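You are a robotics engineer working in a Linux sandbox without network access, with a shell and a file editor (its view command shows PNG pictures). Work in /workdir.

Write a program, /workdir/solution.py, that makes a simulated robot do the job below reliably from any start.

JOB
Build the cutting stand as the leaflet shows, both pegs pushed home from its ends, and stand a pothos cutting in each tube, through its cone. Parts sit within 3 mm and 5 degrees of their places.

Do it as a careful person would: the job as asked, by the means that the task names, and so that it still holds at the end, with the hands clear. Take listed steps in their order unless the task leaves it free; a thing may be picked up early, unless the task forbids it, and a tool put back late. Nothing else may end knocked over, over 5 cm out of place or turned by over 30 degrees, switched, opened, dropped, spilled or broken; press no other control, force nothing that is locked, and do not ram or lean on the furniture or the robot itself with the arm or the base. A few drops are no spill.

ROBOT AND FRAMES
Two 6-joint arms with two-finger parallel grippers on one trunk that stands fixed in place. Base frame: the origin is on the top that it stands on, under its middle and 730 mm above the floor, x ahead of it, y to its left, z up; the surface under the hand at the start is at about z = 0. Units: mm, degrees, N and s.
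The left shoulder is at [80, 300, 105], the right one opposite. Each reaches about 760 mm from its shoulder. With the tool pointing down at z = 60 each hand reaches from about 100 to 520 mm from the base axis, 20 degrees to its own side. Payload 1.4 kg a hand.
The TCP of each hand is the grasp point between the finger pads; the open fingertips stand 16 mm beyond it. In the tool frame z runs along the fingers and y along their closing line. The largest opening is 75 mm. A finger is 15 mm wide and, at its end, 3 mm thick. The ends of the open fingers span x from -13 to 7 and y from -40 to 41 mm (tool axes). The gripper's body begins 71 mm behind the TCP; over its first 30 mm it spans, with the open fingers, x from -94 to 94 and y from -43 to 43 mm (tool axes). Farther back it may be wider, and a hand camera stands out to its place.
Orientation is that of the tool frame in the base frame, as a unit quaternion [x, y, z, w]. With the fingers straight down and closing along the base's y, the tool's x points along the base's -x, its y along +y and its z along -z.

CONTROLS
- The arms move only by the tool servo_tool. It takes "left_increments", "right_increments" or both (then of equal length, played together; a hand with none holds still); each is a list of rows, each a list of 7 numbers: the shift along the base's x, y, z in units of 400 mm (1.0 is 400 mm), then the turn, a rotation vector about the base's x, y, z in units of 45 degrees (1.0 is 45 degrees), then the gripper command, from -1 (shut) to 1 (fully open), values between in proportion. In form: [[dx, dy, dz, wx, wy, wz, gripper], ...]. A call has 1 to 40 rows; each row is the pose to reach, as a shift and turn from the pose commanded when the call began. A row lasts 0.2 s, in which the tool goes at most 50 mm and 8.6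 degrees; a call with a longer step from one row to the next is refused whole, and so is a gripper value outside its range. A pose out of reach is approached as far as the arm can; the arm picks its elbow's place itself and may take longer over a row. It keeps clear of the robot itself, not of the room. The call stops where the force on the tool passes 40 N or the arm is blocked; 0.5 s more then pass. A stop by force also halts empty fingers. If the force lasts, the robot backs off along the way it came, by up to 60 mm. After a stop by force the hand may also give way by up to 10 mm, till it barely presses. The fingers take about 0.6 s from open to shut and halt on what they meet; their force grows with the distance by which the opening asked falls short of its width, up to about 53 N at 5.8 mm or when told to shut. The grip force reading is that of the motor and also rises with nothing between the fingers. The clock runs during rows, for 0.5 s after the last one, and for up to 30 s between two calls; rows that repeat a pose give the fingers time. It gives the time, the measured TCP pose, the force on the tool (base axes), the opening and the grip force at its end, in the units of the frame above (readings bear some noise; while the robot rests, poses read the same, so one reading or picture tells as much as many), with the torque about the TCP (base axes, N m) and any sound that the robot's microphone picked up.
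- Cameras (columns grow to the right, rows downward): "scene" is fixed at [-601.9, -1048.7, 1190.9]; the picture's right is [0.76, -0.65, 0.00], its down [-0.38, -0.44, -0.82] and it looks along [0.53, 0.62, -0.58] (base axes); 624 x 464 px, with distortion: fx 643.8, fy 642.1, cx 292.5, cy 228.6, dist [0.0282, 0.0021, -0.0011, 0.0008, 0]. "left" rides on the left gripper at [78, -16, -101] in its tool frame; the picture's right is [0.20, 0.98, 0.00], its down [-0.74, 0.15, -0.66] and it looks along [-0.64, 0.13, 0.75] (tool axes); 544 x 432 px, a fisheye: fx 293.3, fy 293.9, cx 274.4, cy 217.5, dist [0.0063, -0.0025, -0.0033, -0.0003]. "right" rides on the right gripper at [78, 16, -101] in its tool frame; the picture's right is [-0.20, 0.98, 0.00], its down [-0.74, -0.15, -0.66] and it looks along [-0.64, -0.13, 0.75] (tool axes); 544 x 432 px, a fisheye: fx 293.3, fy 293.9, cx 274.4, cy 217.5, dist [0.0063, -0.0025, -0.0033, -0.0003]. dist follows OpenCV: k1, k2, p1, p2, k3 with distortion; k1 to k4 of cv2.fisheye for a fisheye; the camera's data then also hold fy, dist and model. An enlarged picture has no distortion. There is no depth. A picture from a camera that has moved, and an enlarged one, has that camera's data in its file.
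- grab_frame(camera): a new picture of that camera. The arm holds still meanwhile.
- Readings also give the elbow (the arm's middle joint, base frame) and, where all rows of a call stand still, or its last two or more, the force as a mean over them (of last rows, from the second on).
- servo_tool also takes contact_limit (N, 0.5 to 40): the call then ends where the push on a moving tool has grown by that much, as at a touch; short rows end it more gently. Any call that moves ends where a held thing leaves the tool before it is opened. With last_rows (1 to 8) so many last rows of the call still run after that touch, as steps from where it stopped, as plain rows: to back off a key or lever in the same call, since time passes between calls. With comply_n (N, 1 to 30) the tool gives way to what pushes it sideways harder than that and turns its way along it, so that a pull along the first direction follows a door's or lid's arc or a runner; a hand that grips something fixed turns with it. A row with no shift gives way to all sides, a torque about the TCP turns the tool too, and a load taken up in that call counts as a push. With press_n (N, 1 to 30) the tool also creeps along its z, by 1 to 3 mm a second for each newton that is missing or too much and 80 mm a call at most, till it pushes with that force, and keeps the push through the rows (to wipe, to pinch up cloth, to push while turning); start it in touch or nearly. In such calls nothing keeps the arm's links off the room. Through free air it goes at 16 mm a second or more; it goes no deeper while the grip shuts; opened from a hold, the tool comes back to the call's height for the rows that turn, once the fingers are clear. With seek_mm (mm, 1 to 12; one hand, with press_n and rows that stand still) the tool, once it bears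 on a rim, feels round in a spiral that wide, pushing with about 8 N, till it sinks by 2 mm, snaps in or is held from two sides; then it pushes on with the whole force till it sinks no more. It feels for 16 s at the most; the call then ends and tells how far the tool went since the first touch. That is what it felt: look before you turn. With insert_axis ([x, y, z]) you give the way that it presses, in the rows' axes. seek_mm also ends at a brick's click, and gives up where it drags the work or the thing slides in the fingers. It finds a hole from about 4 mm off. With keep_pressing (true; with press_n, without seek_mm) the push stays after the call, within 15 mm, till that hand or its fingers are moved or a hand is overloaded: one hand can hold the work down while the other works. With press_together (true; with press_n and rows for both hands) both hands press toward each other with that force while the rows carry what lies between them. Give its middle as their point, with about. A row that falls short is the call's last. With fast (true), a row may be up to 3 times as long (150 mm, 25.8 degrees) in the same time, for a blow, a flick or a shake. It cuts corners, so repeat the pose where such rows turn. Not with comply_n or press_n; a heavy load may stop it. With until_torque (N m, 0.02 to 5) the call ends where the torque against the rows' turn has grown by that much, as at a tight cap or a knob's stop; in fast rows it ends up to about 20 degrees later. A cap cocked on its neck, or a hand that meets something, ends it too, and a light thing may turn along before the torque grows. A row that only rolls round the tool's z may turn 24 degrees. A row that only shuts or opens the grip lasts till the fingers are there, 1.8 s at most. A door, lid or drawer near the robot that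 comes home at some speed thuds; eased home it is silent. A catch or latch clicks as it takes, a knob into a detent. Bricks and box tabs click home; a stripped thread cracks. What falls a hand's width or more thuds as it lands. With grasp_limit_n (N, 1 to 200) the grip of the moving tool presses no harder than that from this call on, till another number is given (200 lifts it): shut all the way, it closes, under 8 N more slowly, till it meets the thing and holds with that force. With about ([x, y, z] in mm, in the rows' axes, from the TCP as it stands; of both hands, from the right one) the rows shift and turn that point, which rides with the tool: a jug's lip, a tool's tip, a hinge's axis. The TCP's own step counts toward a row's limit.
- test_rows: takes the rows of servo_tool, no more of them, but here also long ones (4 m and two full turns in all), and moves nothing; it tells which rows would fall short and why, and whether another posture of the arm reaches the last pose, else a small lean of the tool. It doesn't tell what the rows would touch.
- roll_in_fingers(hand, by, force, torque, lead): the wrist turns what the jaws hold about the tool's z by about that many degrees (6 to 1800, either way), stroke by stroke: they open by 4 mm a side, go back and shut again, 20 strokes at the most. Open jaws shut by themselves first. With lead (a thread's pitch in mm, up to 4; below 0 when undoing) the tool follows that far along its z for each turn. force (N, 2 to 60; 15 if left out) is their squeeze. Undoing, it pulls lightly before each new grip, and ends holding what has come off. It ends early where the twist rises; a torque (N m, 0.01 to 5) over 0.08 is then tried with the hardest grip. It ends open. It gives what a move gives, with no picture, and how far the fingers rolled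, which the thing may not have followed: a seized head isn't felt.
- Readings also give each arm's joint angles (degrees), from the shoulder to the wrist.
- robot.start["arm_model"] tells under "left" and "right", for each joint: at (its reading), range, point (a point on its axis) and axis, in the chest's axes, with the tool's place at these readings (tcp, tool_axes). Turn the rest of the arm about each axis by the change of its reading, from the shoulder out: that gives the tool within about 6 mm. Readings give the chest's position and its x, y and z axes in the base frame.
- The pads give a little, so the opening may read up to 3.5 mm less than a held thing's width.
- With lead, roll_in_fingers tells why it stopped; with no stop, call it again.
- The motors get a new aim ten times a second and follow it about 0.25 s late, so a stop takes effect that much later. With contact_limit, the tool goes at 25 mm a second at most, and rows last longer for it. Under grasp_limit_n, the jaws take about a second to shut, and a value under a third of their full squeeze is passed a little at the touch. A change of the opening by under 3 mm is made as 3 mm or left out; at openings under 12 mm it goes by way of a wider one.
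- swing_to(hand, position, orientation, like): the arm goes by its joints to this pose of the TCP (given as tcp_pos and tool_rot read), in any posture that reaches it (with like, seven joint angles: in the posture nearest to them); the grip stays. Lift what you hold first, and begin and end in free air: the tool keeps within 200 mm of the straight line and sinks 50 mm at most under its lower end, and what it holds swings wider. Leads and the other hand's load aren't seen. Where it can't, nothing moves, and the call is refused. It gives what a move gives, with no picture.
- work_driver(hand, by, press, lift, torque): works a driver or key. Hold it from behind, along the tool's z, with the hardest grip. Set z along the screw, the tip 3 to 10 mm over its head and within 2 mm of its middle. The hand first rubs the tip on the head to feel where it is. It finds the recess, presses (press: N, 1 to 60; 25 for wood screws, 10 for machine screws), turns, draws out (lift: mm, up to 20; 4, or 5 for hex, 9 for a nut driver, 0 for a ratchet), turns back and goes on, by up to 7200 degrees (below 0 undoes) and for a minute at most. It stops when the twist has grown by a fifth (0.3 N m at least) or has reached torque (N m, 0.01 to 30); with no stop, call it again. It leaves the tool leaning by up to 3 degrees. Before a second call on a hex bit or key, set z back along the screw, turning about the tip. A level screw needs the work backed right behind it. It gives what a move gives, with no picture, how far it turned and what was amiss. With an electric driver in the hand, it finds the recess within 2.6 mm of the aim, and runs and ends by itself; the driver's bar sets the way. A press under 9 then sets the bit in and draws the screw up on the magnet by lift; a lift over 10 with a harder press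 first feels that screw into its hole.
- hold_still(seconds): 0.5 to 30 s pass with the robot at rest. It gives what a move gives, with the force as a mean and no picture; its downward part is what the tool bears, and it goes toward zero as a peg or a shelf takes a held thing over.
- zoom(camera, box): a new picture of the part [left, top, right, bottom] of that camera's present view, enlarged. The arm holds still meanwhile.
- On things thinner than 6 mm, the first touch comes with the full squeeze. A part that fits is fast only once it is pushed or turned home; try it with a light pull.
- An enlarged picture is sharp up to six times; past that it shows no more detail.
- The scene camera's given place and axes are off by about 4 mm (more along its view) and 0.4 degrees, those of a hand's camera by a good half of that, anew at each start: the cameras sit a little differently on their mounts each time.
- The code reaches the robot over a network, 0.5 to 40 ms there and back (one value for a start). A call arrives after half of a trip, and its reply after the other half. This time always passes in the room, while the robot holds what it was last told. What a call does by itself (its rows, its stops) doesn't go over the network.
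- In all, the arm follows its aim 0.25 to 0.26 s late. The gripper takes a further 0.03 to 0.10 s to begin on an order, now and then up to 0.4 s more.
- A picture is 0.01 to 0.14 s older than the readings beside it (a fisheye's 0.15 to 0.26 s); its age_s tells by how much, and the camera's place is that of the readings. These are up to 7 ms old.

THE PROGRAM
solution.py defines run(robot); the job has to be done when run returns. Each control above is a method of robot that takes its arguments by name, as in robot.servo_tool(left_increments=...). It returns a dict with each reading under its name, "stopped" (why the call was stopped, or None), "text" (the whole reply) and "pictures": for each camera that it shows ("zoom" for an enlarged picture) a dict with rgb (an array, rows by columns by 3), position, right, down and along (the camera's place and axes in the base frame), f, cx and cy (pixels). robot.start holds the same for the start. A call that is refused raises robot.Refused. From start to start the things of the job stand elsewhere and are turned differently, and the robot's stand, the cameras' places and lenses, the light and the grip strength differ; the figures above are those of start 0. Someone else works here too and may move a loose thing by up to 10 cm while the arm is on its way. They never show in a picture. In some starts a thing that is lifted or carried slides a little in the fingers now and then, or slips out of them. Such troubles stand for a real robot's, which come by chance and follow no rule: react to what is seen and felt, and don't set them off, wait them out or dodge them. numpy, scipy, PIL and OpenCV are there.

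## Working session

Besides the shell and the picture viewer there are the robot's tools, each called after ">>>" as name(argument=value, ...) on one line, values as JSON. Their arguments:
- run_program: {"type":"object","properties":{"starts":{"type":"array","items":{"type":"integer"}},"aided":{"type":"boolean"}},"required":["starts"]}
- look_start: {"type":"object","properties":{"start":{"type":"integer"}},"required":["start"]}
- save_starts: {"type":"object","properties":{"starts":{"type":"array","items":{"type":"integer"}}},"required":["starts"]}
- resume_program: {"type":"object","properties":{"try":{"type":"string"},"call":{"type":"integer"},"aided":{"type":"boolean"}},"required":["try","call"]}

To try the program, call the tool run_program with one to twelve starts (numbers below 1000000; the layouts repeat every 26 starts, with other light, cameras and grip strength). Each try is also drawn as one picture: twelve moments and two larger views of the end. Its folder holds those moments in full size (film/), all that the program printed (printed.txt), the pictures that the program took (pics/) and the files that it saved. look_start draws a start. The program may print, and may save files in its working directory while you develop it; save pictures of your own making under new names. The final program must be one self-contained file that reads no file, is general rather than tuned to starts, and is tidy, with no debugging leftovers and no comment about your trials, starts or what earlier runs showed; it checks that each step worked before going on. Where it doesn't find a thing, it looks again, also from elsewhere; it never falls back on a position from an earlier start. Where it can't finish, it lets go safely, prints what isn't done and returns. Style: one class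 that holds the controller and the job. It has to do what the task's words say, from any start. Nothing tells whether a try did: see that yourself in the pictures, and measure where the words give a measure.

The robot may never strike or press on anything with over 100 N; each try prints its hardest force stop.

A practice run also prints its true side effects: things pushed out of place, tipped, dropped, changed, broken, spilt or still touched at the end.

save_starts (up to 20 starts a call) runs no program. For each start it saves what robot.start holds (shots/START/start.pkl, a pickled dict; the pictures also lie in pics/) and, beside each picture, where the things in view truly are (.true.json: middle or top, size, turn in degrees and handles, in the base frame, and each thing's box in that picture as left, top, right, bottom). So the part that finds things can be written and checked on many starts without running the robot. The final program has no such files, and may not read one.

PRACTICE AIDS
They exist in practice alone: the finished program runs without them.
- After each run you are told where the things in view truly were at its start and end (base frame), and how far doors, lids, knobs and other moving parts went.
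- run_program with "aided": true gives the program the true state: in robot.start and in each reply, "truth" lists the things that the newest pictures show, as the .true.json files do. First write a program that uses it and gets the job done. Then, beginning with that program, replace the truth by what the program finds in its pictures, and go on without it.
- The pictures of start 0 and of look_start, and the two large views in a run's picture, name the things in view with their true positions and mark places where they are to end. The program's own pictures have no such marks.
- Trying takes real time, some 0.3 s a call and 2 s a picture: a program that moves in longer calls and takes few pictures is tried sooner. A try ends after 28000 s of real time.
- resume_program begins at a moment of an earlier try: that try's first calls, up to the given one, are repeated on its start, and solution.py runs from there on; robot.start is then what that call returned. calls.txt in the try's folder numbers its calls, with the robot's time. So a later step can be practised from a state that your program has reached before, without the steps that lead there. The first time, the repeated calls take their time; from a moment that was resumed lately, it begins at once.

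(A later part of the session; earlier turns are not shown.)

```bash
cd /workdir && sed -n 345,528p core.py
```

```text
HOLES = (-108, -36, 36, 108)
SLOT_Y = -35
WALNUT, PINE, WHITE, GREEN, GLASS = (0, 0.5, 0), (0.25, 0.6, 0), (0.6, 0, 0), (0, 0, 0.4), (0.2, 0, 0)
CROSSWISE = np.arange(-150, -29, 3)
PEG = [box((-13.7, 0, 8.5), (18.4, 15.45, 16.3)), box((9.1, 0, 5.1), (27.2, 9.85, 8.4))]
LEAFLET = moved([box((0, 0, 150), (420, 2, 300))], shift(z=5) @ turn('x', -30))
STEM = 160
LEAF = shift(0, 17, 182) @ turn('x', -40)
CUTTING_OUTLINE = np.vstack([(0, 0, 0), (0, 0, STEM), apply(LEAF, [
    (0, 0, 0), (16, 0, 4), (23, 0, 18), (18, 0, 36), (0, 0, 62), (-18, 0, 36), (-23, 0, 18), (-16, 0, 4), (0, 0, 0)])])

SHAPES = {
    'board': shape([rectangle(0, 0, 24, 399.9, 96, 5), rectangle(0, SLOT_Y, 24, 70.8, 5.7)]
                   + [rectangle(x, 0, 24, 14.55, 30.55) for x in MORTISES] + [circle(x, 0, 24, 15.6) for x in HOLES],
                   [box((0, 0, 12), (400, 96, 24))], level=24, tint=WALNUT, yaws=np.arange(-130, -49, 1.5)),
    'rail': shape([rectangle(0, 0, z, 399.9, 53.85, 5) for z in (15, 0.1)]
                  + [rectangle(x, 0, 15, 14.95, 30.95) for x in MORTISES] + [circle(x, 0, 15, 15.9) for x in HOLES],
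                  [box((0, 0, 7.5), (400, 54, 15))], level=15, tint=WALNUT, yaws=np.arange(-180, 0, 1.5)),
    'upright': upright_shape(),
    'peg': shape([cuboid(s, 2) for s in PEG], PEG, level=9.3, tint=PINE, yaws=np.arange(0, 360, 10)),
    'plate': block_shape((69.6, 4.5, 32), PINE, CROSSWISE, 1.5),
    'tube': shape([circle(0, 0, z, radius) for z, radius in ((105, 15.05), (105, 12.7), (101.8, 15.05), (5, 12), (0.8, 13.6))],
                  [drum(0, 105, 15)], [(5, 15, 100, 15)], level=105, clear=True),
    'cone': cone_shape(),
    'cutting': shape([circle(0, 0, 0, 2.7)], [drum(0, STEM, 2.7), rod((0, 0, STEM), LEAF[:3, 3], 2.5)]
                     + moved([box((0, 0, 22), (44, 8, 40)), box((0, 0, 50), (20, 8, 20))], LEAF), [(0, 2.7, STEM, 2.7)]),
    'rack': block_shape((210, 64, 24), PINE, CROSSWISE),
    'block': block_shape((232, 52, 46), PINE, CROSSWISE),
    'carton': block_shape((122, 58, 186), GREEN, np.arange(-125, -54, 3)),
    'leaflet': shape([cuboid(LEAFLET[0])], LEAFLET + [box((0, 76, 1), (420, 152, 2)), box((0, 110, 65), (420, 76, 130))],
                     level=5, tint=WHITE, yaws=np.arange(-114, -65, 1.5)),
}

# ---------------------------------------------------------------- the job


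def part(anchors, yaws, leans, depths, width, opening, symmetry=1, lift=25, force=200, thin=False, roll=0, upright=90):
    """A family of grips on a part, as tool poses in its frame. An anchor (x, z, cost) is the point between the pads.

    Lift is how far the part is raised when taken. A thin part is taken so that both corners of the pads cover it.
    A lean of more than upright costs more, as the hand's camera then sees little of the seat.
    """
    anchor, yaw, lean, depth = grid(np.arange(len(anchors)), yaws, leans, depths).T
    x, z, cost = np.array(anchors, float)[anchor.astype(int)].T
    cost = cost + depth / 8 + np.maximum(abs(lean) - upright, 0) / 15
    if thin:
        slant = np.radians(90 - abs(lean))
        depth = 16 + 7 * abs(np.tan(slant)) - (16 - depth) / np.cos(slant)
    grips = shift(x, 0, z) @ turn('y', roll) @ turn('z', yaw) @ turn('y', 180 - lean) @ shift(z=-depth)
    return Record(grips=grips, cost=cost, width=width, opening=opening, force=force, margin=1,
                  symmetry=turn('z', np.arange(0, 360, 360 / symmetry)), lift=lift)


def on_stem(anchors, depths, opening):
    """A family of grips on a cutting's stem; those cost more whose fingers come near the leaf, as a touch topples it."""
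    family = part(anchors, np.arange(0, 360, 15), np.r_[-135:-59:15, 45:136:15], depths, 6, opening, lift=30, thin=True)
    fingers = hand_balls('left', opening)
    points = apply(family.grips, fingers[fingers[:, 3] == 0, :3])
    gaps = np.min([distance(s, points.reshape(-1, 3)) for s in SHAPES['cutting'].solids[1:]], 0).reshape(len(points), -1).min(1)
    family.cost += np.interp(gaps, (0, 4, 9), (5, 1.5, 0)) + np.resize(np.maximum(np.array(depths) - 13.5, 0) * 2, len(gaps))
    return family


# The first family of each kind is the usual one; the others serve in tight spots and for parts that have fallen over.
GRIPS = {
    'upright': [part([(0, 66, 0), (0, 84, 0.4), (0, 100, 1)], (90,), np.arange(-80, 81, 10), (0,), 14, 36, 2, lift=35),
                part([(0, 62, 0)], (0,), np.arange(-130, 131, 5), (10.5, 12.5, 15), 54, 75, 2)],
    'rail': [part([(0, 8, 0), (-35, 8, 1), (35, 8, 1), (-70, 8, 3), (70, 8, 3)], (0,), np.arange(-60, 61, 6), (6, 9, 12), 54, 75, 2)],
    'peg': [part([(-14, 9, 0), (-14, 12, 1)], (0, 180), np.arange(-70, 71, 7), (7, 9.5, 12), 16, 32),
            part([(-14, 9, 0.5)], (0, 180), np.arange(-180, 180, 9), (9.5, 12, 15), 16, 25),
            part([(0, 5, 1)], (90, 270), np.arange(-180, 180, 9), (9, 12, 15, 18), 46, 58),
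            part([(6, 5, 1), (14, 5, 1.5)], (0, 180), np.arange(-70, 71, 7), (12, 14, 17), 10, 20)],
    'plate': [part([(0, 25, 0), (0, 28, 0.8)], (90,), np.arange(20, 65, 2), (4, 7, 10), 70, 75, lift=28),
              part([(0, 22, 1)], (90, 270), np.arange(-135, 136, 5), (8, 14, 16, 18), 70, 75, lift=28)],
    'tube': [part([(0, 98, 0)], (0,), np.arange(-70, 81, 10), (1, 5), 30, 52, 24, force=25, upright=35),
             part([(0, 96, 0.5), (0, 70, 1)], (0,), np.arange(-130, 131, 10), (2, 7), 30, 42, 24, force=25)],
    'cone': [part([(0, 26, 0)], (0,), np.arange(-70, 81, 10), (0, 6), 44, 64, 24, force=25, upright=35),
             part([(0, 25, 1)], (0,), np.r_[-180:180:10, 46, 53, 56], (3, 10, 14), 44, 54, 24, force=25)],
    'cutting': [on_stem([(0, 142, 0), (0, 130, 0.3)], (3, 7, 10.5, 13.5), 22),
                on_stem([(0, z, 1 + abs(z - 130) / 50) for z in range(15, 160, 26)], (9, 13.5, 15), 15)],
}
# One finger behind a peg's head and the other behind its tenon squeeze the peg home.
SQUEEZE = part([(-14, 9.5, 0), (-14, 11, 0.5), (-14, 12.5, 1)], (90, 270), np.arange(-42, 43, 6), (16,), 32, 70, roll=-6)


def entry(depth, push, slides=(), tilt=(0, 0), last=0, lookout=(0, 0, 0), foot=((0, 0, 0),), frame=np.eye(4), leeway=(2.5, 5), speed=20,
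          stops=(), stirs=13):
    """How a part goes into its seat: how deep, with what push, and how far short of it the hand lets go.

    A tight fit is begun tilted, so that one corner dips in, and slides over the rim through points (x, y, push along x, push along y).
    A round part is lowered from stop to stop, and stirred so many times at most where it lags.
    The z of the frame is the way out. From the lookout, beside the way in, the hand measures both; the foot goes in first.
    It counts as seated where the pictures show its foot within the leeway, along the way and across it.
    """
    return Record(depth=depth, push=push, slides=np.array(slides, float), tilt=np.array(tilt, float), last=last,
                  lookout=shift(*lookout), foot=np.array(foot, float), frame=frame, leeway=leeway, speed=speed, stops=stops, stirs=stirs)


ENTRIES = {
    'upright': entry(15, 2.5, [(-2.5, -3.5, 0, 0), (2, -3.5, 2, 0), (0, -3.5, -0.8, 0), (0, -3.5, 0, 0), (0, 2, 0, 1.5)], (3, 3.5)),
    'rail': entry(36, 4.5, [(-2.5, -3.5, 0, 0), (6, -3.5, 2, 0), (-6, -3.5, -2, 0), (0, -3.5, 0, 0), (0, 5, 0, 2)], (0, -3.5),
                  foot=[(x, 0, 0) for x in MORTISES], leeway=(2.5, 6)),
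    'peg': entry(27, 1.2, [(-2, 0, 0, 0), (2, 0, 2, 0), (0, 0, -0.8, 0)], (5, 0), 16, (0, 0, 10), [(22, 0, 4)],
                 axes((0, 1, 0), (0, 0, -1), (-1, 0, 0), (22, 0, 4)), (6, 5)),
    'plate': entry(10, 2, [(-4, -3.5, 0, 0), (4, -3.5, 1.5, 0), (0.5, -3.5, 0.3, 0), (0.5, 3.5, 0.3, 1)], (5, 2.5),
                   lookout=(0, -22, 5), frame=turn('z', 90), speed=9),
    'tube': entry(83, 1.2, leeway=(3, 14), stops=(75,)),
    'cone': entry(12, 1, leeway=(3, 5)),
    'cutting': entry(118, 0.2, last=2, foot=[(0, 0, 0), (0, 0, 92)], leeway=(12, 25), stops=(102, 82, 62, 42, 22), stirs=4),
}
HOVER, FAIR_COST, DETOUR, MOST_MOVES = 48, 11, 2, 6
# The opening of the fingers when they rake a thing along the table.
RAKE = 3.0
# Ways of the open hand from a grip: their shares back along the fingers, upward and along the pads, their length and cost.
RETREATS = [(1, 0, 0, HOVER, 0), (1, 1, 0, HOVER, 0.1), (0, 1, 0, HOVER, 0.2), (1, 0, 0, 28, 2), (1, 1, 0, 28, 2), (0, 1, 0, 28, 2),
            (1, 0, -5, 40, 3), (1, 0, 5, 40, 3)]
WEIGHTS = {'rail': 0.18, 'upright': 0.04, 'plate': 0.09, 'tube': 0.05, 'cone': 0.025}
ANY_YAW = turn('z', np.arange(0, 360, 15))
# How parts can lie when they have fallen over, those first that are the soonest put right.
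TUMBLES = {
    'upright': [turn('y', 90), turn('x', 90)],
    'peg': [turn('x', 90), turn('x', -90), turn('y', -90), turn('x', 180)],
    'plate': [turn('x', -90)],
    'tube': [turn('y', 90), turn('y', -90)],
    'cone': [turn('y', 60), turn('y', 90), turn('x', 180)],
}
# The hand cannot always turn a part all the way. Let go of in one of these poses, it topples into the rest of that number.
TOPPLES = {'peg': [(turn('x', 24), 0), (turn('x', -24), 0), (turn('x', 114), 1), (turn('x', -114), 2)], 'cone': [(turn('y', 108), 2)]}


def on_origin(kind, R):
    points = apply(R, SHAPES[kind].edges[:, :3])
    return shift(*-(points.min(0) + points.max(0) * (1, 1, 0)) * (0.5, 0.5, 1)) @ R


def rests(kind):
    """The poses in which a thing can rest on the origin, the proper one first."""
    return [np.eye(4)] + [on_origin(kind, R) for R in TUMBLES.get(kind, ())]


def toppled(kind, T):
    """Where a thing comes to rest that is let go of at T."""
    for R, rank in TOPPLES.get(kind, ()):
        if np.allclose(R[2, :3], T[2, :3]):
            return T @ inverse(on_origin(kind, R)) @ rests(kind)[rank]
    return T


def lying(T):
    """How a cutting is set down: it keeps its roll and lies as low as it can."""
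    roll = np.degrees(np.arctan2(T[2, 1], -T[2, 0]))
    poses = turn('y', np.arange(45, 135)) @ turn('z', roll) @ shift(z=-STEM / 2)
    heights = apply(poses, CUTTING_OUTLINE)[..., 2]
    i = (-heights.min(1)).argmin()
    return shift(z=5 - heights[i].min()) @ poses[i]


# The leaflet's steps, with the seats in the frame of the base board.
STEPS = {
    'upright': [shift(x, 0, 9) for x in MORTISES],
    'rail': [shift(z=86)],
    'peg': [turn('z', yaw) @ shift(-174.5, 0, 101) for yaw in (0, 180)],
    'plate': [shift(0, SLOT_Y, 14)],
    'tube': [shift(x, 0, 18) for x in HOLES],
    'cone': [shift(x, 0, 111) for x in HOLES],
    'cutting': [shift(x, 0, 23) for x in HOLES],
}

# What stands on the table: how many, and the least score and share of edges that tell one.
INVENTORY = {'board': (1, 0.3, 0.55), 'leaflet': (1, 0.25, 0.5), 'block': (1, 0.45, 0.35), 'carton': (1, 0.2, 0.45), 'rail': (1, 0.35, 0.6),
             'rack': (1, 0.28, 0.4), 'cone': (4, 0.55, 0.4), 'peg': (2, 0.45, 0.4), 'tube': (4, 0.25, 0.45), 'cutting': (4, 0, 0.5),
             'upright': (2, 0.25, 0.5), 'plate': (1, 0.25, 0.5)}
SOUGHT = list(INVENTORY)[1:-2]
WARMTHS = {'upright': 0.12, 'rail': 0.12, 'peg': 0.22, 'plate': 0.3}
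IN_RACK = [('upright', shift(-75, 0, 7)), ('upright', shift(-15, 0, 7)), ('plate', shift(60, 0, 12))]
IN_BLOCK = [shift(x, 0, 5) for x in (-90, -30, 30, 90)]

# ---------------------------------------------------------------- pictures

WIDE = (110, 10, 440, 290)
# How far a fit may stray from the expected pose, as a shift and a turn.
STANDING, LOOSE, FALLEN = (5, 5, 1, 0.5, 0.5, 5), (5, 5, 1.2, 2, 2, 1.5), (6, 6, 6, 10, 10, 10)
SLIDING, SEATED = (2, 0.6, 2, 0.7, 2.5, 0.7), (1.5, 1.5, 1.5, 1.5, 1.5, 1.5)
HELD = {'plate': (2, 0.6, 2, 0.7, 2.5, 4), 'tube': (2, 1, 2, 1.5, 2.5, 0.7)}
```

```bash
cd /workdir && sed -n 956,1345p core.py
```

```text
class Builder:
    def __init__(self, robot):
        self.robot = robot
        self.reply = robot.start
        self.rng = np.random.default_rng(0)
        self.lenses = robot.start['pictures']
        self.arms = {}
        for hand, side in SIDE.items():
            arm = self.arms[hand] = Record(
                nominal=shift(60, 300 * side), errors=ERROR_MEAN.copy(), spring=np.zeros(6), bearing=np.zeros(6), play=0.0,
                opening=FULL_OPENING, asked=FULL_OPENING, held=None, grip=None, move=None, read=None)
            arm.foot = arm.nominal
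            arm.read = self.read_joints(hand)
            arm.mount = inverse(frames(arm.nominal, arm.read)[-1]) @ camera_pose(self.lenses[hand])
        self.scene_pose = camera_pose(self.lenses['scene'])
        self.things, self.serial, self.board = [], 0, None
        self.room, self.searching = POLE + moved(WALL, shift(x=705)), False
        self.tabletop = grid((60,), (-330, 330))

    # ------------------------------------------------------------ where the arms are

    def read_joints(self, hand):
        """The motors' angles, sharpened by the finer reading of the TCP."""
        q, side, foot = self.reply[hand + '_joint angles'], -SIDE[hand], self.arms[hand].nominal
        a = np.array([side * q[0], q[1], q[3], q[4], side * (q[5] - 90), side * q[6]])
        places = frames(foot, a + 0.01 * np.eye(7, 6, -1))[-1][:, :3, 3]
        J = (places[1:] - places[0]).T / 0.01
        return a + np.linalg.solve(J.T @ J + 2 * np.eye(6), J.T @ (self.reply[hand + '_tcp_pos'] - places[0]))

    def joints(self, hand):
        """The true angles of the links."""
        arm = self.arms[hand]
        return arm.read + joint_errors(arm.errors, arm.read, self.payload(hand)) + np.eye(6)[0] * arm.play * arm.errors[PLAY]

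    def payload(self, hand):
        held = self.arms[hand].held
        return WEIGHTS.get(held.kind, 0.0) if held else 0.0

    def tool(self, hand, a=None):
        return frames(self.arms[hand].foot, self.joints(hand) if a is None else a)[-1]

    def camera(self, hand, a=None):
        arm = self.arms[hand]
        return self.tool(hand, a) @ arm.mount @ twist(arm.errors[MOUNT])

    def solve(self, hand, T):
        return joints_for(self.arms[hand].foot, T)

    def slack(self, hand, a):
        """Degrees left to the nearest joint limit or to the stretched arm; negative beyond reach."""
        a = a - self.arms[hand].errors[ZEROS]
        return np.nan_to_num(np.minimum(np.minimum(a - LOW, HIGH - a).min(-1), (a[..., 2] - 22) / 2), nan=-99)

    def arm_solids(self, hand, camera=True, a=None, opening=None):
        links = frames(self.arms[hand].foot, self.joints(hand) if a is None else a)
        bodies = LINKS + [hand_solids(hand, opening or self.arms[hand].opening, camera)]
        return [s for body, T in zip(bodies, links) for s in moved(body, T)]

    # ------------------------------------------------------------ where the things are

    def add(self, kind, T, host=None):
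        self.serial += 1
        self.things.append(Record(serial=self.serial, kind=kind, T=T, host=host, seat=None, views=None, lost=False, moves=0, mishaps=0))
        return self.things[-1]

    def put(self, thing, T):
        """Notes a new pose for a thing and for all that sits in it."""
        for other in self.things:
            if other.host is thing:
                other.T = T @ inverse(thing.T) @ other.T
        thing.T = T

    def solids(self, things):
        return [s for t in things for s in moved(SHAPES[t.kind].solids, t.T)]

    def known(self, *without):
        return [t for t in self.things if not t.lost and t not in without]

    def planted(self, *without):
        return [t for t in self.things if t.kind == 'cutting' and t.host and t.host is self.board and t not in without]

    def blockers(self, *without):
        return [s for t in self.known(*without) for s in moved(SHAPES[t.kind].opaque, t.T, -0.6)]

    def other_arm(self, hand, parked_if_free):
        other = OTHER[hand]
        return self.arm_solids(other, a=parked(other) if parked_if_free and not self.arms[other].held else None)

    def obstacles(self, hand, without=(), other_parked=False):
        things = [t for t in self.things if t is not self.arms[hand].held and t not in without]
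        unseen = LOW_THINGS * self.searching + TALL_THINGS * bool(self.missing('leaflet') or self.missing('carton'))
        swaying = moved(self.solids([t for t in self.planted() if t in things]), np.eye(4), 5)
        return self.room + unseen + self.solids(things) + swaying + moved(self.other_arm(hand, other_parked), np.eye(4), 8)

    # ------------------------------------------------------------ keeping clear

    def clearance(self, *arguments, **options):
        return self.gaps(*arguments, **options).min(1)

    def gaps(self, hand, a, obstacles, opening=None, load=None, floor=0.0, far=40.0):
        """For each posture, the gaps between the arm with its load and each obstacle; the last one is to the table and itself."""
        if len(a) > 300:
            return np.concatenate([self.gaps(hand, half, obstacles, opening, load, floor, far) for half in np.array_split(a, 2)])
        out = np.full((len(a), len(obstacles) + 1), float(far))
        if not len(a):
            return out
        arm = self.arms[hand]
        links = frames(arm.foot, a)
        tip = hand_balls(hand, arm.opening if opening is None else opening)
        tip = tip if load is None else np.vstack([tip, load])
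        bodies = LINK_BALLS[1:] + [tip]
        points = np.concatenate([apply(T, b[:, :3]) for T, b in zip(links[1:], bodies)], 1)
        radii = np.concatenate([b[:, 3] for b in bodies])
        gaps = np.minimum(points[..., 2] - radii - floor, far)
        for T, link in zip(links[:3], LINKS):
            local = apply(inverse(T) @ links[-1], tip[:, :3]).reshape(-1, 3)
            gap = np.min([distance(s, local) for s in link], 0).reshape(len(a), -1) - tip[:, 3] - 6
            gap[:, (tip[:, 2] < -90) & (tip[:, 0] < 0) & (link is LINKS[2])] = far
            gaps[:, -len(tip):] = np.minimum(gaps[:, -len(tip):], gap)
        out[:, -1] = gaps.min(1)
        points, radii = points.reshape(-1, 3), np.tile(radii, len(a))
        x, y, z = np.ascontiguousarray(points.T)
        reach = radii + far
        for s, column in zip(obstacles, out.T):
            (cx, cy, cz), (ex, ey, ez) = s.T[:3, 3], abs(s.T[:3, :3]) @ s.half
            i = np.flatnonzero(abs(y - cy) < ey + reach)
            i = i[(abs(z[i] - cz) < ez + reach[i]) & (abs(x[i] - cx) < ex + reach[i])]
            if len(i):
                np.minimum.at(column, i // gaps.shape[1], distance(s, points[i]) - radii[i])
        return out

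    def load(self, hand):
        arm = self.arms[hand]
        return balls(moved(SHAPES[arm.held.kind].solids, arm.grip), 9) if arm.held else None

    def travel_of(self, hand, a):
        """The length of each step of a chain of postures, at the part of the hand that goes farthest."""
        marks = apply(self.tool(hand, a), [(0, 0, 16), (90, 0, -105), (-95, 0, -170)])
        return norm(np.diff(marks, axis=0)).max(1)

    def between(self, hand, a, b, step=14):
        length = self.travel_of(hand, np.linspace(a, b, 6)).sum()
        return np.linspace(a, b, int(length / step) + 2)

    def rising(self, hand, a, height):
        """Postures that take the TCP straight up, the hand leaning outward only as far as the joints ask."""
        T, out, lean = self.tool(hand, a), [a], 0.0
        sideways = turn('z', a[0])
        for z in np.arange(10, height + 9.9, 10):
            leans = lean + np.arange(0, 9)
            poses = shift(*T[:3, 3]) @ shift(z=z) @ sideways @ turn('y', -leans) @ inverse(sideways) @ shift(*-T[:3, 3]) @ T
            options = self.solve(hand, poses)
            fine = np.flatnonzero(self.slack(hand, options) >= min(5, self.slack(hand, a) - 0.5))
            if not len(fine):
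                break
            lean = leans[fine[0]]
            out.append(options[fine[0]])
        return np.array(out)

    def escaping(self, hand, a, obstacles, load):
        """Postures that take the hand, step by step, to where it has the most room, and then up."""
        out, steps = [a], shift(*10 * unit(grid((-1, 0, 1), (-1, 0, 1), (1, 0.1))).T)
        for _ in range(10):
            options = self.solve(hand, steps @ self.tool(hand, out[-1]))
            options = options[self.slack(hand, options) >= min(2, self.slack(hand, a))]
            gaps = self.clearance(hand, options, obstacles, load=load)
            if not len(options) or gaps.max() > 35:
                break
            out.append(options[gaps.argmax()])
        return np.array(out[:-1] + list(self.rising(hand, out[-1], 80)))

    def find_way(self, hand, goal):
        """A chain of postures to the goal, clear of everything known, and its gaps; None if there is no way."""
        start, obstacles, load = self.joints(hand), self.obstacles(hand), self.load(hand)
        ends = self.gaps(hand, np.array([start, goal]), obstacles, load=load)
        if ends[1].min() < -3:
            return None
        ends = np.minimum(ends, np.maximum(ends.min(1, keepdims=True), 4)) - 2
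        ups = [self.rising(hand, a, 160) for a in (start, goal)]

        def drawn_in(a, share):
            return a + share * (np.array([a[0], -15, 68, 68, 0, a[5]]) - a)

        def routes():
            yield [start, goal]
            for i, j in ((0, 5), (5, 0), (5, 5), (10, 10), (16, 16)):
                yield [*ups[0][:i + 1:2], *ups[1][:j + 1:2][::-1]]
            for s, t in ((0.3, 0.3), (0.6, 0.6), (1, 0.4), (0.4, 1), (1, 1)):
                yield [start, drawn_in(start, s), drawn_in(goal, t), goal]
            outs = [self.escaping(hand, a, obstacles, load) for a in (start, goal)]
            yield from ([*first, *last[::-1]] for first in (ups[0][:9], outs[0]) for last in (ups[1][:9], outs[1]))
            for _ in range(120):
                first, last = (up[:self.rng.integers(1, 18):2] if self.rng.random() < 0.5 else out for up, out in zip(ups, outs))
                vias = [drawn_in(a, self.rng.uniform(0.1, 1)) + self.rng.normal(size=6) * (12, 10, 10, 15, 20, 30) for a in (first[-1], last[-1])]
                yield [*first, *np.clip(vias, LOW + (8, 8, 35, 8, 8, 8), HIGH - 8), *last[::-1]]

        for margin, slope in ((30, 0.25), (14, 0.06)):
            for route in routes():
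                a = np.vstack([start] + [self.between(hand, p, q)[1:] for p, q in zip(route, route[1:])])
                gone = np.r_[0, np.cumsum(self.travel_of(hand, a))][:, None]
                need = np.minimum(margin, np.minimum(ends[0] + slope * gone, ends[1] + slope * (gone[-1] - gone)))
                if (self.gaps(hand, a[1::4], obstacles, load=load) >= need[1::4]).all():
                    gaps = self.gaps(hand, a, obstacles, load=load)
                    if (gaps >= need).all():
                        return a[1:], gaps[1:].min(1)
        return None

    # ------------------------------------------------------------ moving

    def bearing(self, hand, a):
        """How far the aims have to lead the motors to bear the held thing."""
        out = np.zeros(np.shape(a))
        out[..., 1:5] = GIVE[1:5] * (gravity_torques(a) - gravity_torques(a, self.payload(hand)))
        return out

    def command(self, hand, aims, **options):
        """Sends aims, given as motor angles, one a row; arm.spring is how far the last aim leads the motors besides the bearing."""
        arm = self.arms[hand]
        chain, halts = np.clip(aims + self.bearing(hand, aims), LOW + 0.3, HIGH - 0.3), 0
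        while len(chain):
            start = arm.read + arm.spring + arm.bearing
            chain = in_short_steps(np.vstack([start, chain]))
            start, poses = frames(arm.nominal, start)[-1], frames(arm.nominal, chain[:40])[-1]
            turns = untwist(poses @ inverse(start))[:, 3:]
            count = 1 + np.cumprod(norm(np.diff(turns, axis=0)) < 8.5).sum()
            rows = np.c_[(poses - start)[:, :3, 3] / 400, turns / 45, np.full(len(poses), 2 * arm.asked / FULL_OPENING - 1)]
            due = self.reply['time_s'] + 0.2 * count
            self.take_reply(self.robot.servo_tool(**{hand + '_increments': rows[:count].tolist()}, **options))
            stopped, lag = self.reply['stopped'], abs(chain[:count] - arm.read).max(1)
            halted = bool(stopped) or self.reply['time_s'] < due or lag[-1] > 25
            halts += halted
            arm.bearing = self.bearing(hand, arm.read) * (not halted)
            arm.spring = (chain[count - 1] - arm.read - arm.bearing) * (not halted)
            if arm.held and not self.holds(arm.move):
                self.lose(hand)
            if stopped and 'left the tool' not in stopped or halts > 4:
                raise RuntimeError(f'the {hand} arm was stopped: {stopped or "it falls short of its aims"}')
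            chain = chain[lag.argmin() + 1 if halted else count:] if arm.held or not stopped else ()

    def lose(self, hand):
        """Notes that a thing has left the hand, and where it is likely to have landed."""
        arm = self.arms[hand]
        thing, arm.held = arm.held, None
        below = [T for T in (arm.move.take.stations[0], arm.move.leave.stations[0] @ arm.move.turn) if norm((T - thing.T)[:2, 3]) < 20]
        thing.T, thing.lost = below[0] if below else shift(z=-corners(self.solids([thing]))[:, 2].min()) @ thing.T, True
        thing.host = self.host_of(thing)
        self.set_fingers(hand, arm.move.part.opening)
        raise RuntimeError(f'the {thing.kind} slipped out of the {hand} hand')

    def take_reply(self, reply):
        self.reply = reply
        for hand, arm in self.arms.items():
            before, arm.read = arm.read, self.read_joints(hand)
            arm.spring = arm.spring + before - arm.read
            arm.play = np.clip(arm.play - (arm.read[0] - before[0]) / arm.errors[PLAY], -1, 1)
            arm.opening = reply[hand + '_grip_width']
            if arm.held:
                arm.held.T = self.tool(hand) @ arm.grip

    def motor_angles(self, hand, a):
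        return a - joint_errors(self.arms[hand].errors, a, self.payload(hand))

    def follow(self, hand, postures, speed):
        """Goes through a chain of postures, easing in and out, with the aims ahead by the friction."""
        arm = self.arms[hand]
        postures = np.vstack([self.joints(hand), postures])
        turns = norm(untwist(inverse(self.tool(hand, postures[:-1])) @ self.tool(hand, postures[1:]))[:, 3:])
        clock = np.r_[0, np.cumsum(np.maximum(self.travel_of(hand, postures) / speed, turns / 26) + 1e-6)]
        count = int(clock[-1] / 0.2) + 3
        pace = np.minimum(np.minimum(np.arange(1, count + 1), np.arange(count, 0, -1)), 3)
        times = np.r_[0, np.cumsum(pace)] / pace.sum() * clock[-1]
        a = self.motor_angles(hand, np.array([np.interp(times, clock, column) for column in postures.T]).T)
        lead, aims = np.clip(arm.spring, -FRICTION, FRICTION), []
        for last, now in zip(a, a[1:]):
            lead = np.clip(lead + 3 * (now - last), -0.8 * FRICTION, 0.8 * FRICTION)
            aims.append(now + lead)
        self.command(hand, np.array(aims))

    def go(self, hand, goal):
        """Goes to a posture, slowly where the way is narrow."""
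        way = self.find_way(hand, goal) or self.back_off(hand) and self.find_way(hand, goal)
        if way:
            self.follow(hand, way[0], np.clip(5 * way[1], 45, 190))
        return bool(way)

    def back_off(self, hand):
        """Takes a hand out of a tight spot, if it is in one and can gain room."""
        obstacles, load = self.obstacles(hand), self.load(hand)
        a = self.escaping(hand, self.joints(hand), obstacles, load)
        gaps = self.clearance(hand, a, obstacles, load=load)
        last = gaps[:np.cumprod(gaps >= min(gaps[0] - 2, 5)).sum()].argmax()
        gains = gaps[0] < 12 and gaps[last] > gaps[0] + 5
        if gains:
            self.follow(hand, a[1:last + 1], 40)
        return gains

    def go_to(self, hand, T):
        if not (self.park(OTHER[hand]) and self.go(hand, self.reach(hand, T))):
            raise RuntimeError(f'the {hand} arm finds no free way')

    def reach(self, hand, poses):
        a = self.solve(hand, poses)
        if np.isnan(a).any():
            raise RuntimeError(f'the {hand} arm cannot reach that far')
        return a

    def glide(self, hand, T, speed=35):
        """Takes the tool to a pose on the straight way."""
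        here = self.tool(hand)
        step = untwist(inverse(here) @ T)
        shares = np.linspace(0, 1, int(max(norm(step[:3]) / 4, norm(step[3:]) / 2)) + 2)[1:, None]
        self.follow(hand, self.reach(hand, here @ twist(shares * step)), speed)

    def wiggle(self, hand, postures, strengths=GENTLE):
        """Goes through postures, one a row, with a shake that overcomes the friction of the joints and of a tight fit."""
        shake = (strengths * (-1) ** np.arange(len(strengths)))[:, None] * SHAKE
        self.command(hand, self.motor_angles(hand, postures) + shake)
        self.arms[hand].play = 0.0

    def pressing(self, hand, poses, point, force):
        """The postures to aim at, so that the tool stays at these poses while a point of it presses with a force."""
        a = self.reach(hand, poses)
        levers = np.stack([apply(self.tool(hand, a + d), point) - apply(poses, point) for d in 0.01 * np.eye(6)], -2) / np.radians(10)
        return a + GIVE * (levers * np.asarray(force)[..., None, :]).sum(-1)

    def settle(self, hand, T, tolerance=1.2, points=((0, 0, 0),), tries=3):
        """Shakes the joints free of their friction, in free air, until these points of the tool are where the pose puts them."""
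        arm = self.arms[hand]
        for _ in range(tries):
            self.wiggle(hand, self.reach(hand, T), FADING)
            arm.spring *= np.interp(abs(arm.spring), (0.2, 0.8), (0.65, 0.15))
            if norm(apply(self.tool(hand), points) - apply(T, points)).max() < tolerance:
                return True
        return False

    def set_fingers(self, hand, opening, **options):
        arm = self.arms[hand]
        arm.asked = opening
        self.command(hand, np.tile(arm.read + arm.spring, (4, 1)), **options)

    def park(self, hand):
        """Takes a free hand out of the way."""
        return bool(self.arms[hand].held) or abs(self.joints(hand) - parked(hand)).max() < 4 or self.go(hand, parked(hand))

    def begin_search(self):
        """Lifts both hands, as far as there is a free way up, and from now on keeps them above anything that may stand on the table."""
        self.searching, top = False, 200 if self.board else 270
        for hand in SIDE:
            start, obstacles, ways = self.joints(hand), self.obstacles(hand, [t for t in self.things if t.lost]), []
            for a in ([start], self.escaping(hand, start, obstacles, None)) if self.tool(hand)[2, 3] < top - 10 else ():
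                a = np.vstack([a, self.rising(hand, a[-1], top - self.tool(hand, a[-1])[2, 3])[1:]])
                gaps = self.gaps(hand, a, obstacles)
                ways.append(a[:np.cumprod((gaps >= np.minimum(gaps[0] - 2, 5)).all(1)).sum()])
            a = max(ways, key=lambda a: min(self.tool(hand, a[-1])[2, 3], top - 20), default=[start])
            if len(a) > 1:
                self.follow(hand, a[1:], 80)
        self.searching = True

    # ------------------------------------------------------------ looking

    def look(self, camera, points=None, pad=10, frame=None):
        """An enlarged picture that holds the points."""
        lens = self.lenses[camera]
        size = np.array(lens['rgb'].shape[1::-1])
        C = self.scene_pose if camera == 'scene' else self.camera(camera)
        if frame is None:
            uv = lens_pixels(lens, apply(inverse(C), points))
            low, high = np.clip(uv.min(0) - pad, 0, size - 60), np.clip(uv.max(0) + pad, 60, size)
            grow = np.maximum(130 - (high - low), 0) / 2
            frame = np.r_[np.maximum(low - grow, 0), np.minimum(high + grow, size)]
        reply = self.robot.zoom(camera=camera, box=[int(v) for v in frame])
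        blockers = [s for hand in SIDE for s in moved(self.arm_solids(hand, hand != camera), np.eye(4), 1 if hand == camera else 5)]
        return make_view(reply['pictures']['zoom'], C, blockers + POLE, 0 if points is None else 0.2)

    def in_sight(self, hand, a, points, blockers=(), frame=(15, 15, 529, 417)):
        """For each posture, which of the points the hand's camera would see."""
        arm = self.arms[hand]
        tool, C = self.tool(hand, a), self.camera(hand, a)
        uv = lens_pixels(self.lenses[hand], apply(inverse(C), points))
        seen = (uv > frame[:2]).all(-1) & (uv < frame[2:]).all(-1)
        local = apply(inverse(tool), points).reshape(-1, 3)
        seen &= ~hidden(arm.mount[:3, 3], local, hand_solids(hand, arm.opening, False)).reshape(seen.shape)
        links = frames(arm.foot, a)
        for k in np.flatnonzero(seen.any(1)) if blockers else ():
            body = moved(LINKS[0], links[0][k]) + moved(LINKS[1][:1], links[1][k])
            seen[k, seen[k]] = ~hidden(C[k, :3, 3], points[seen[k]], body + blockers)
        return seen

    def tour(self, hand, postures):
        """Goes to each of the postures in turn, the nearest first, and rests there."""
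```

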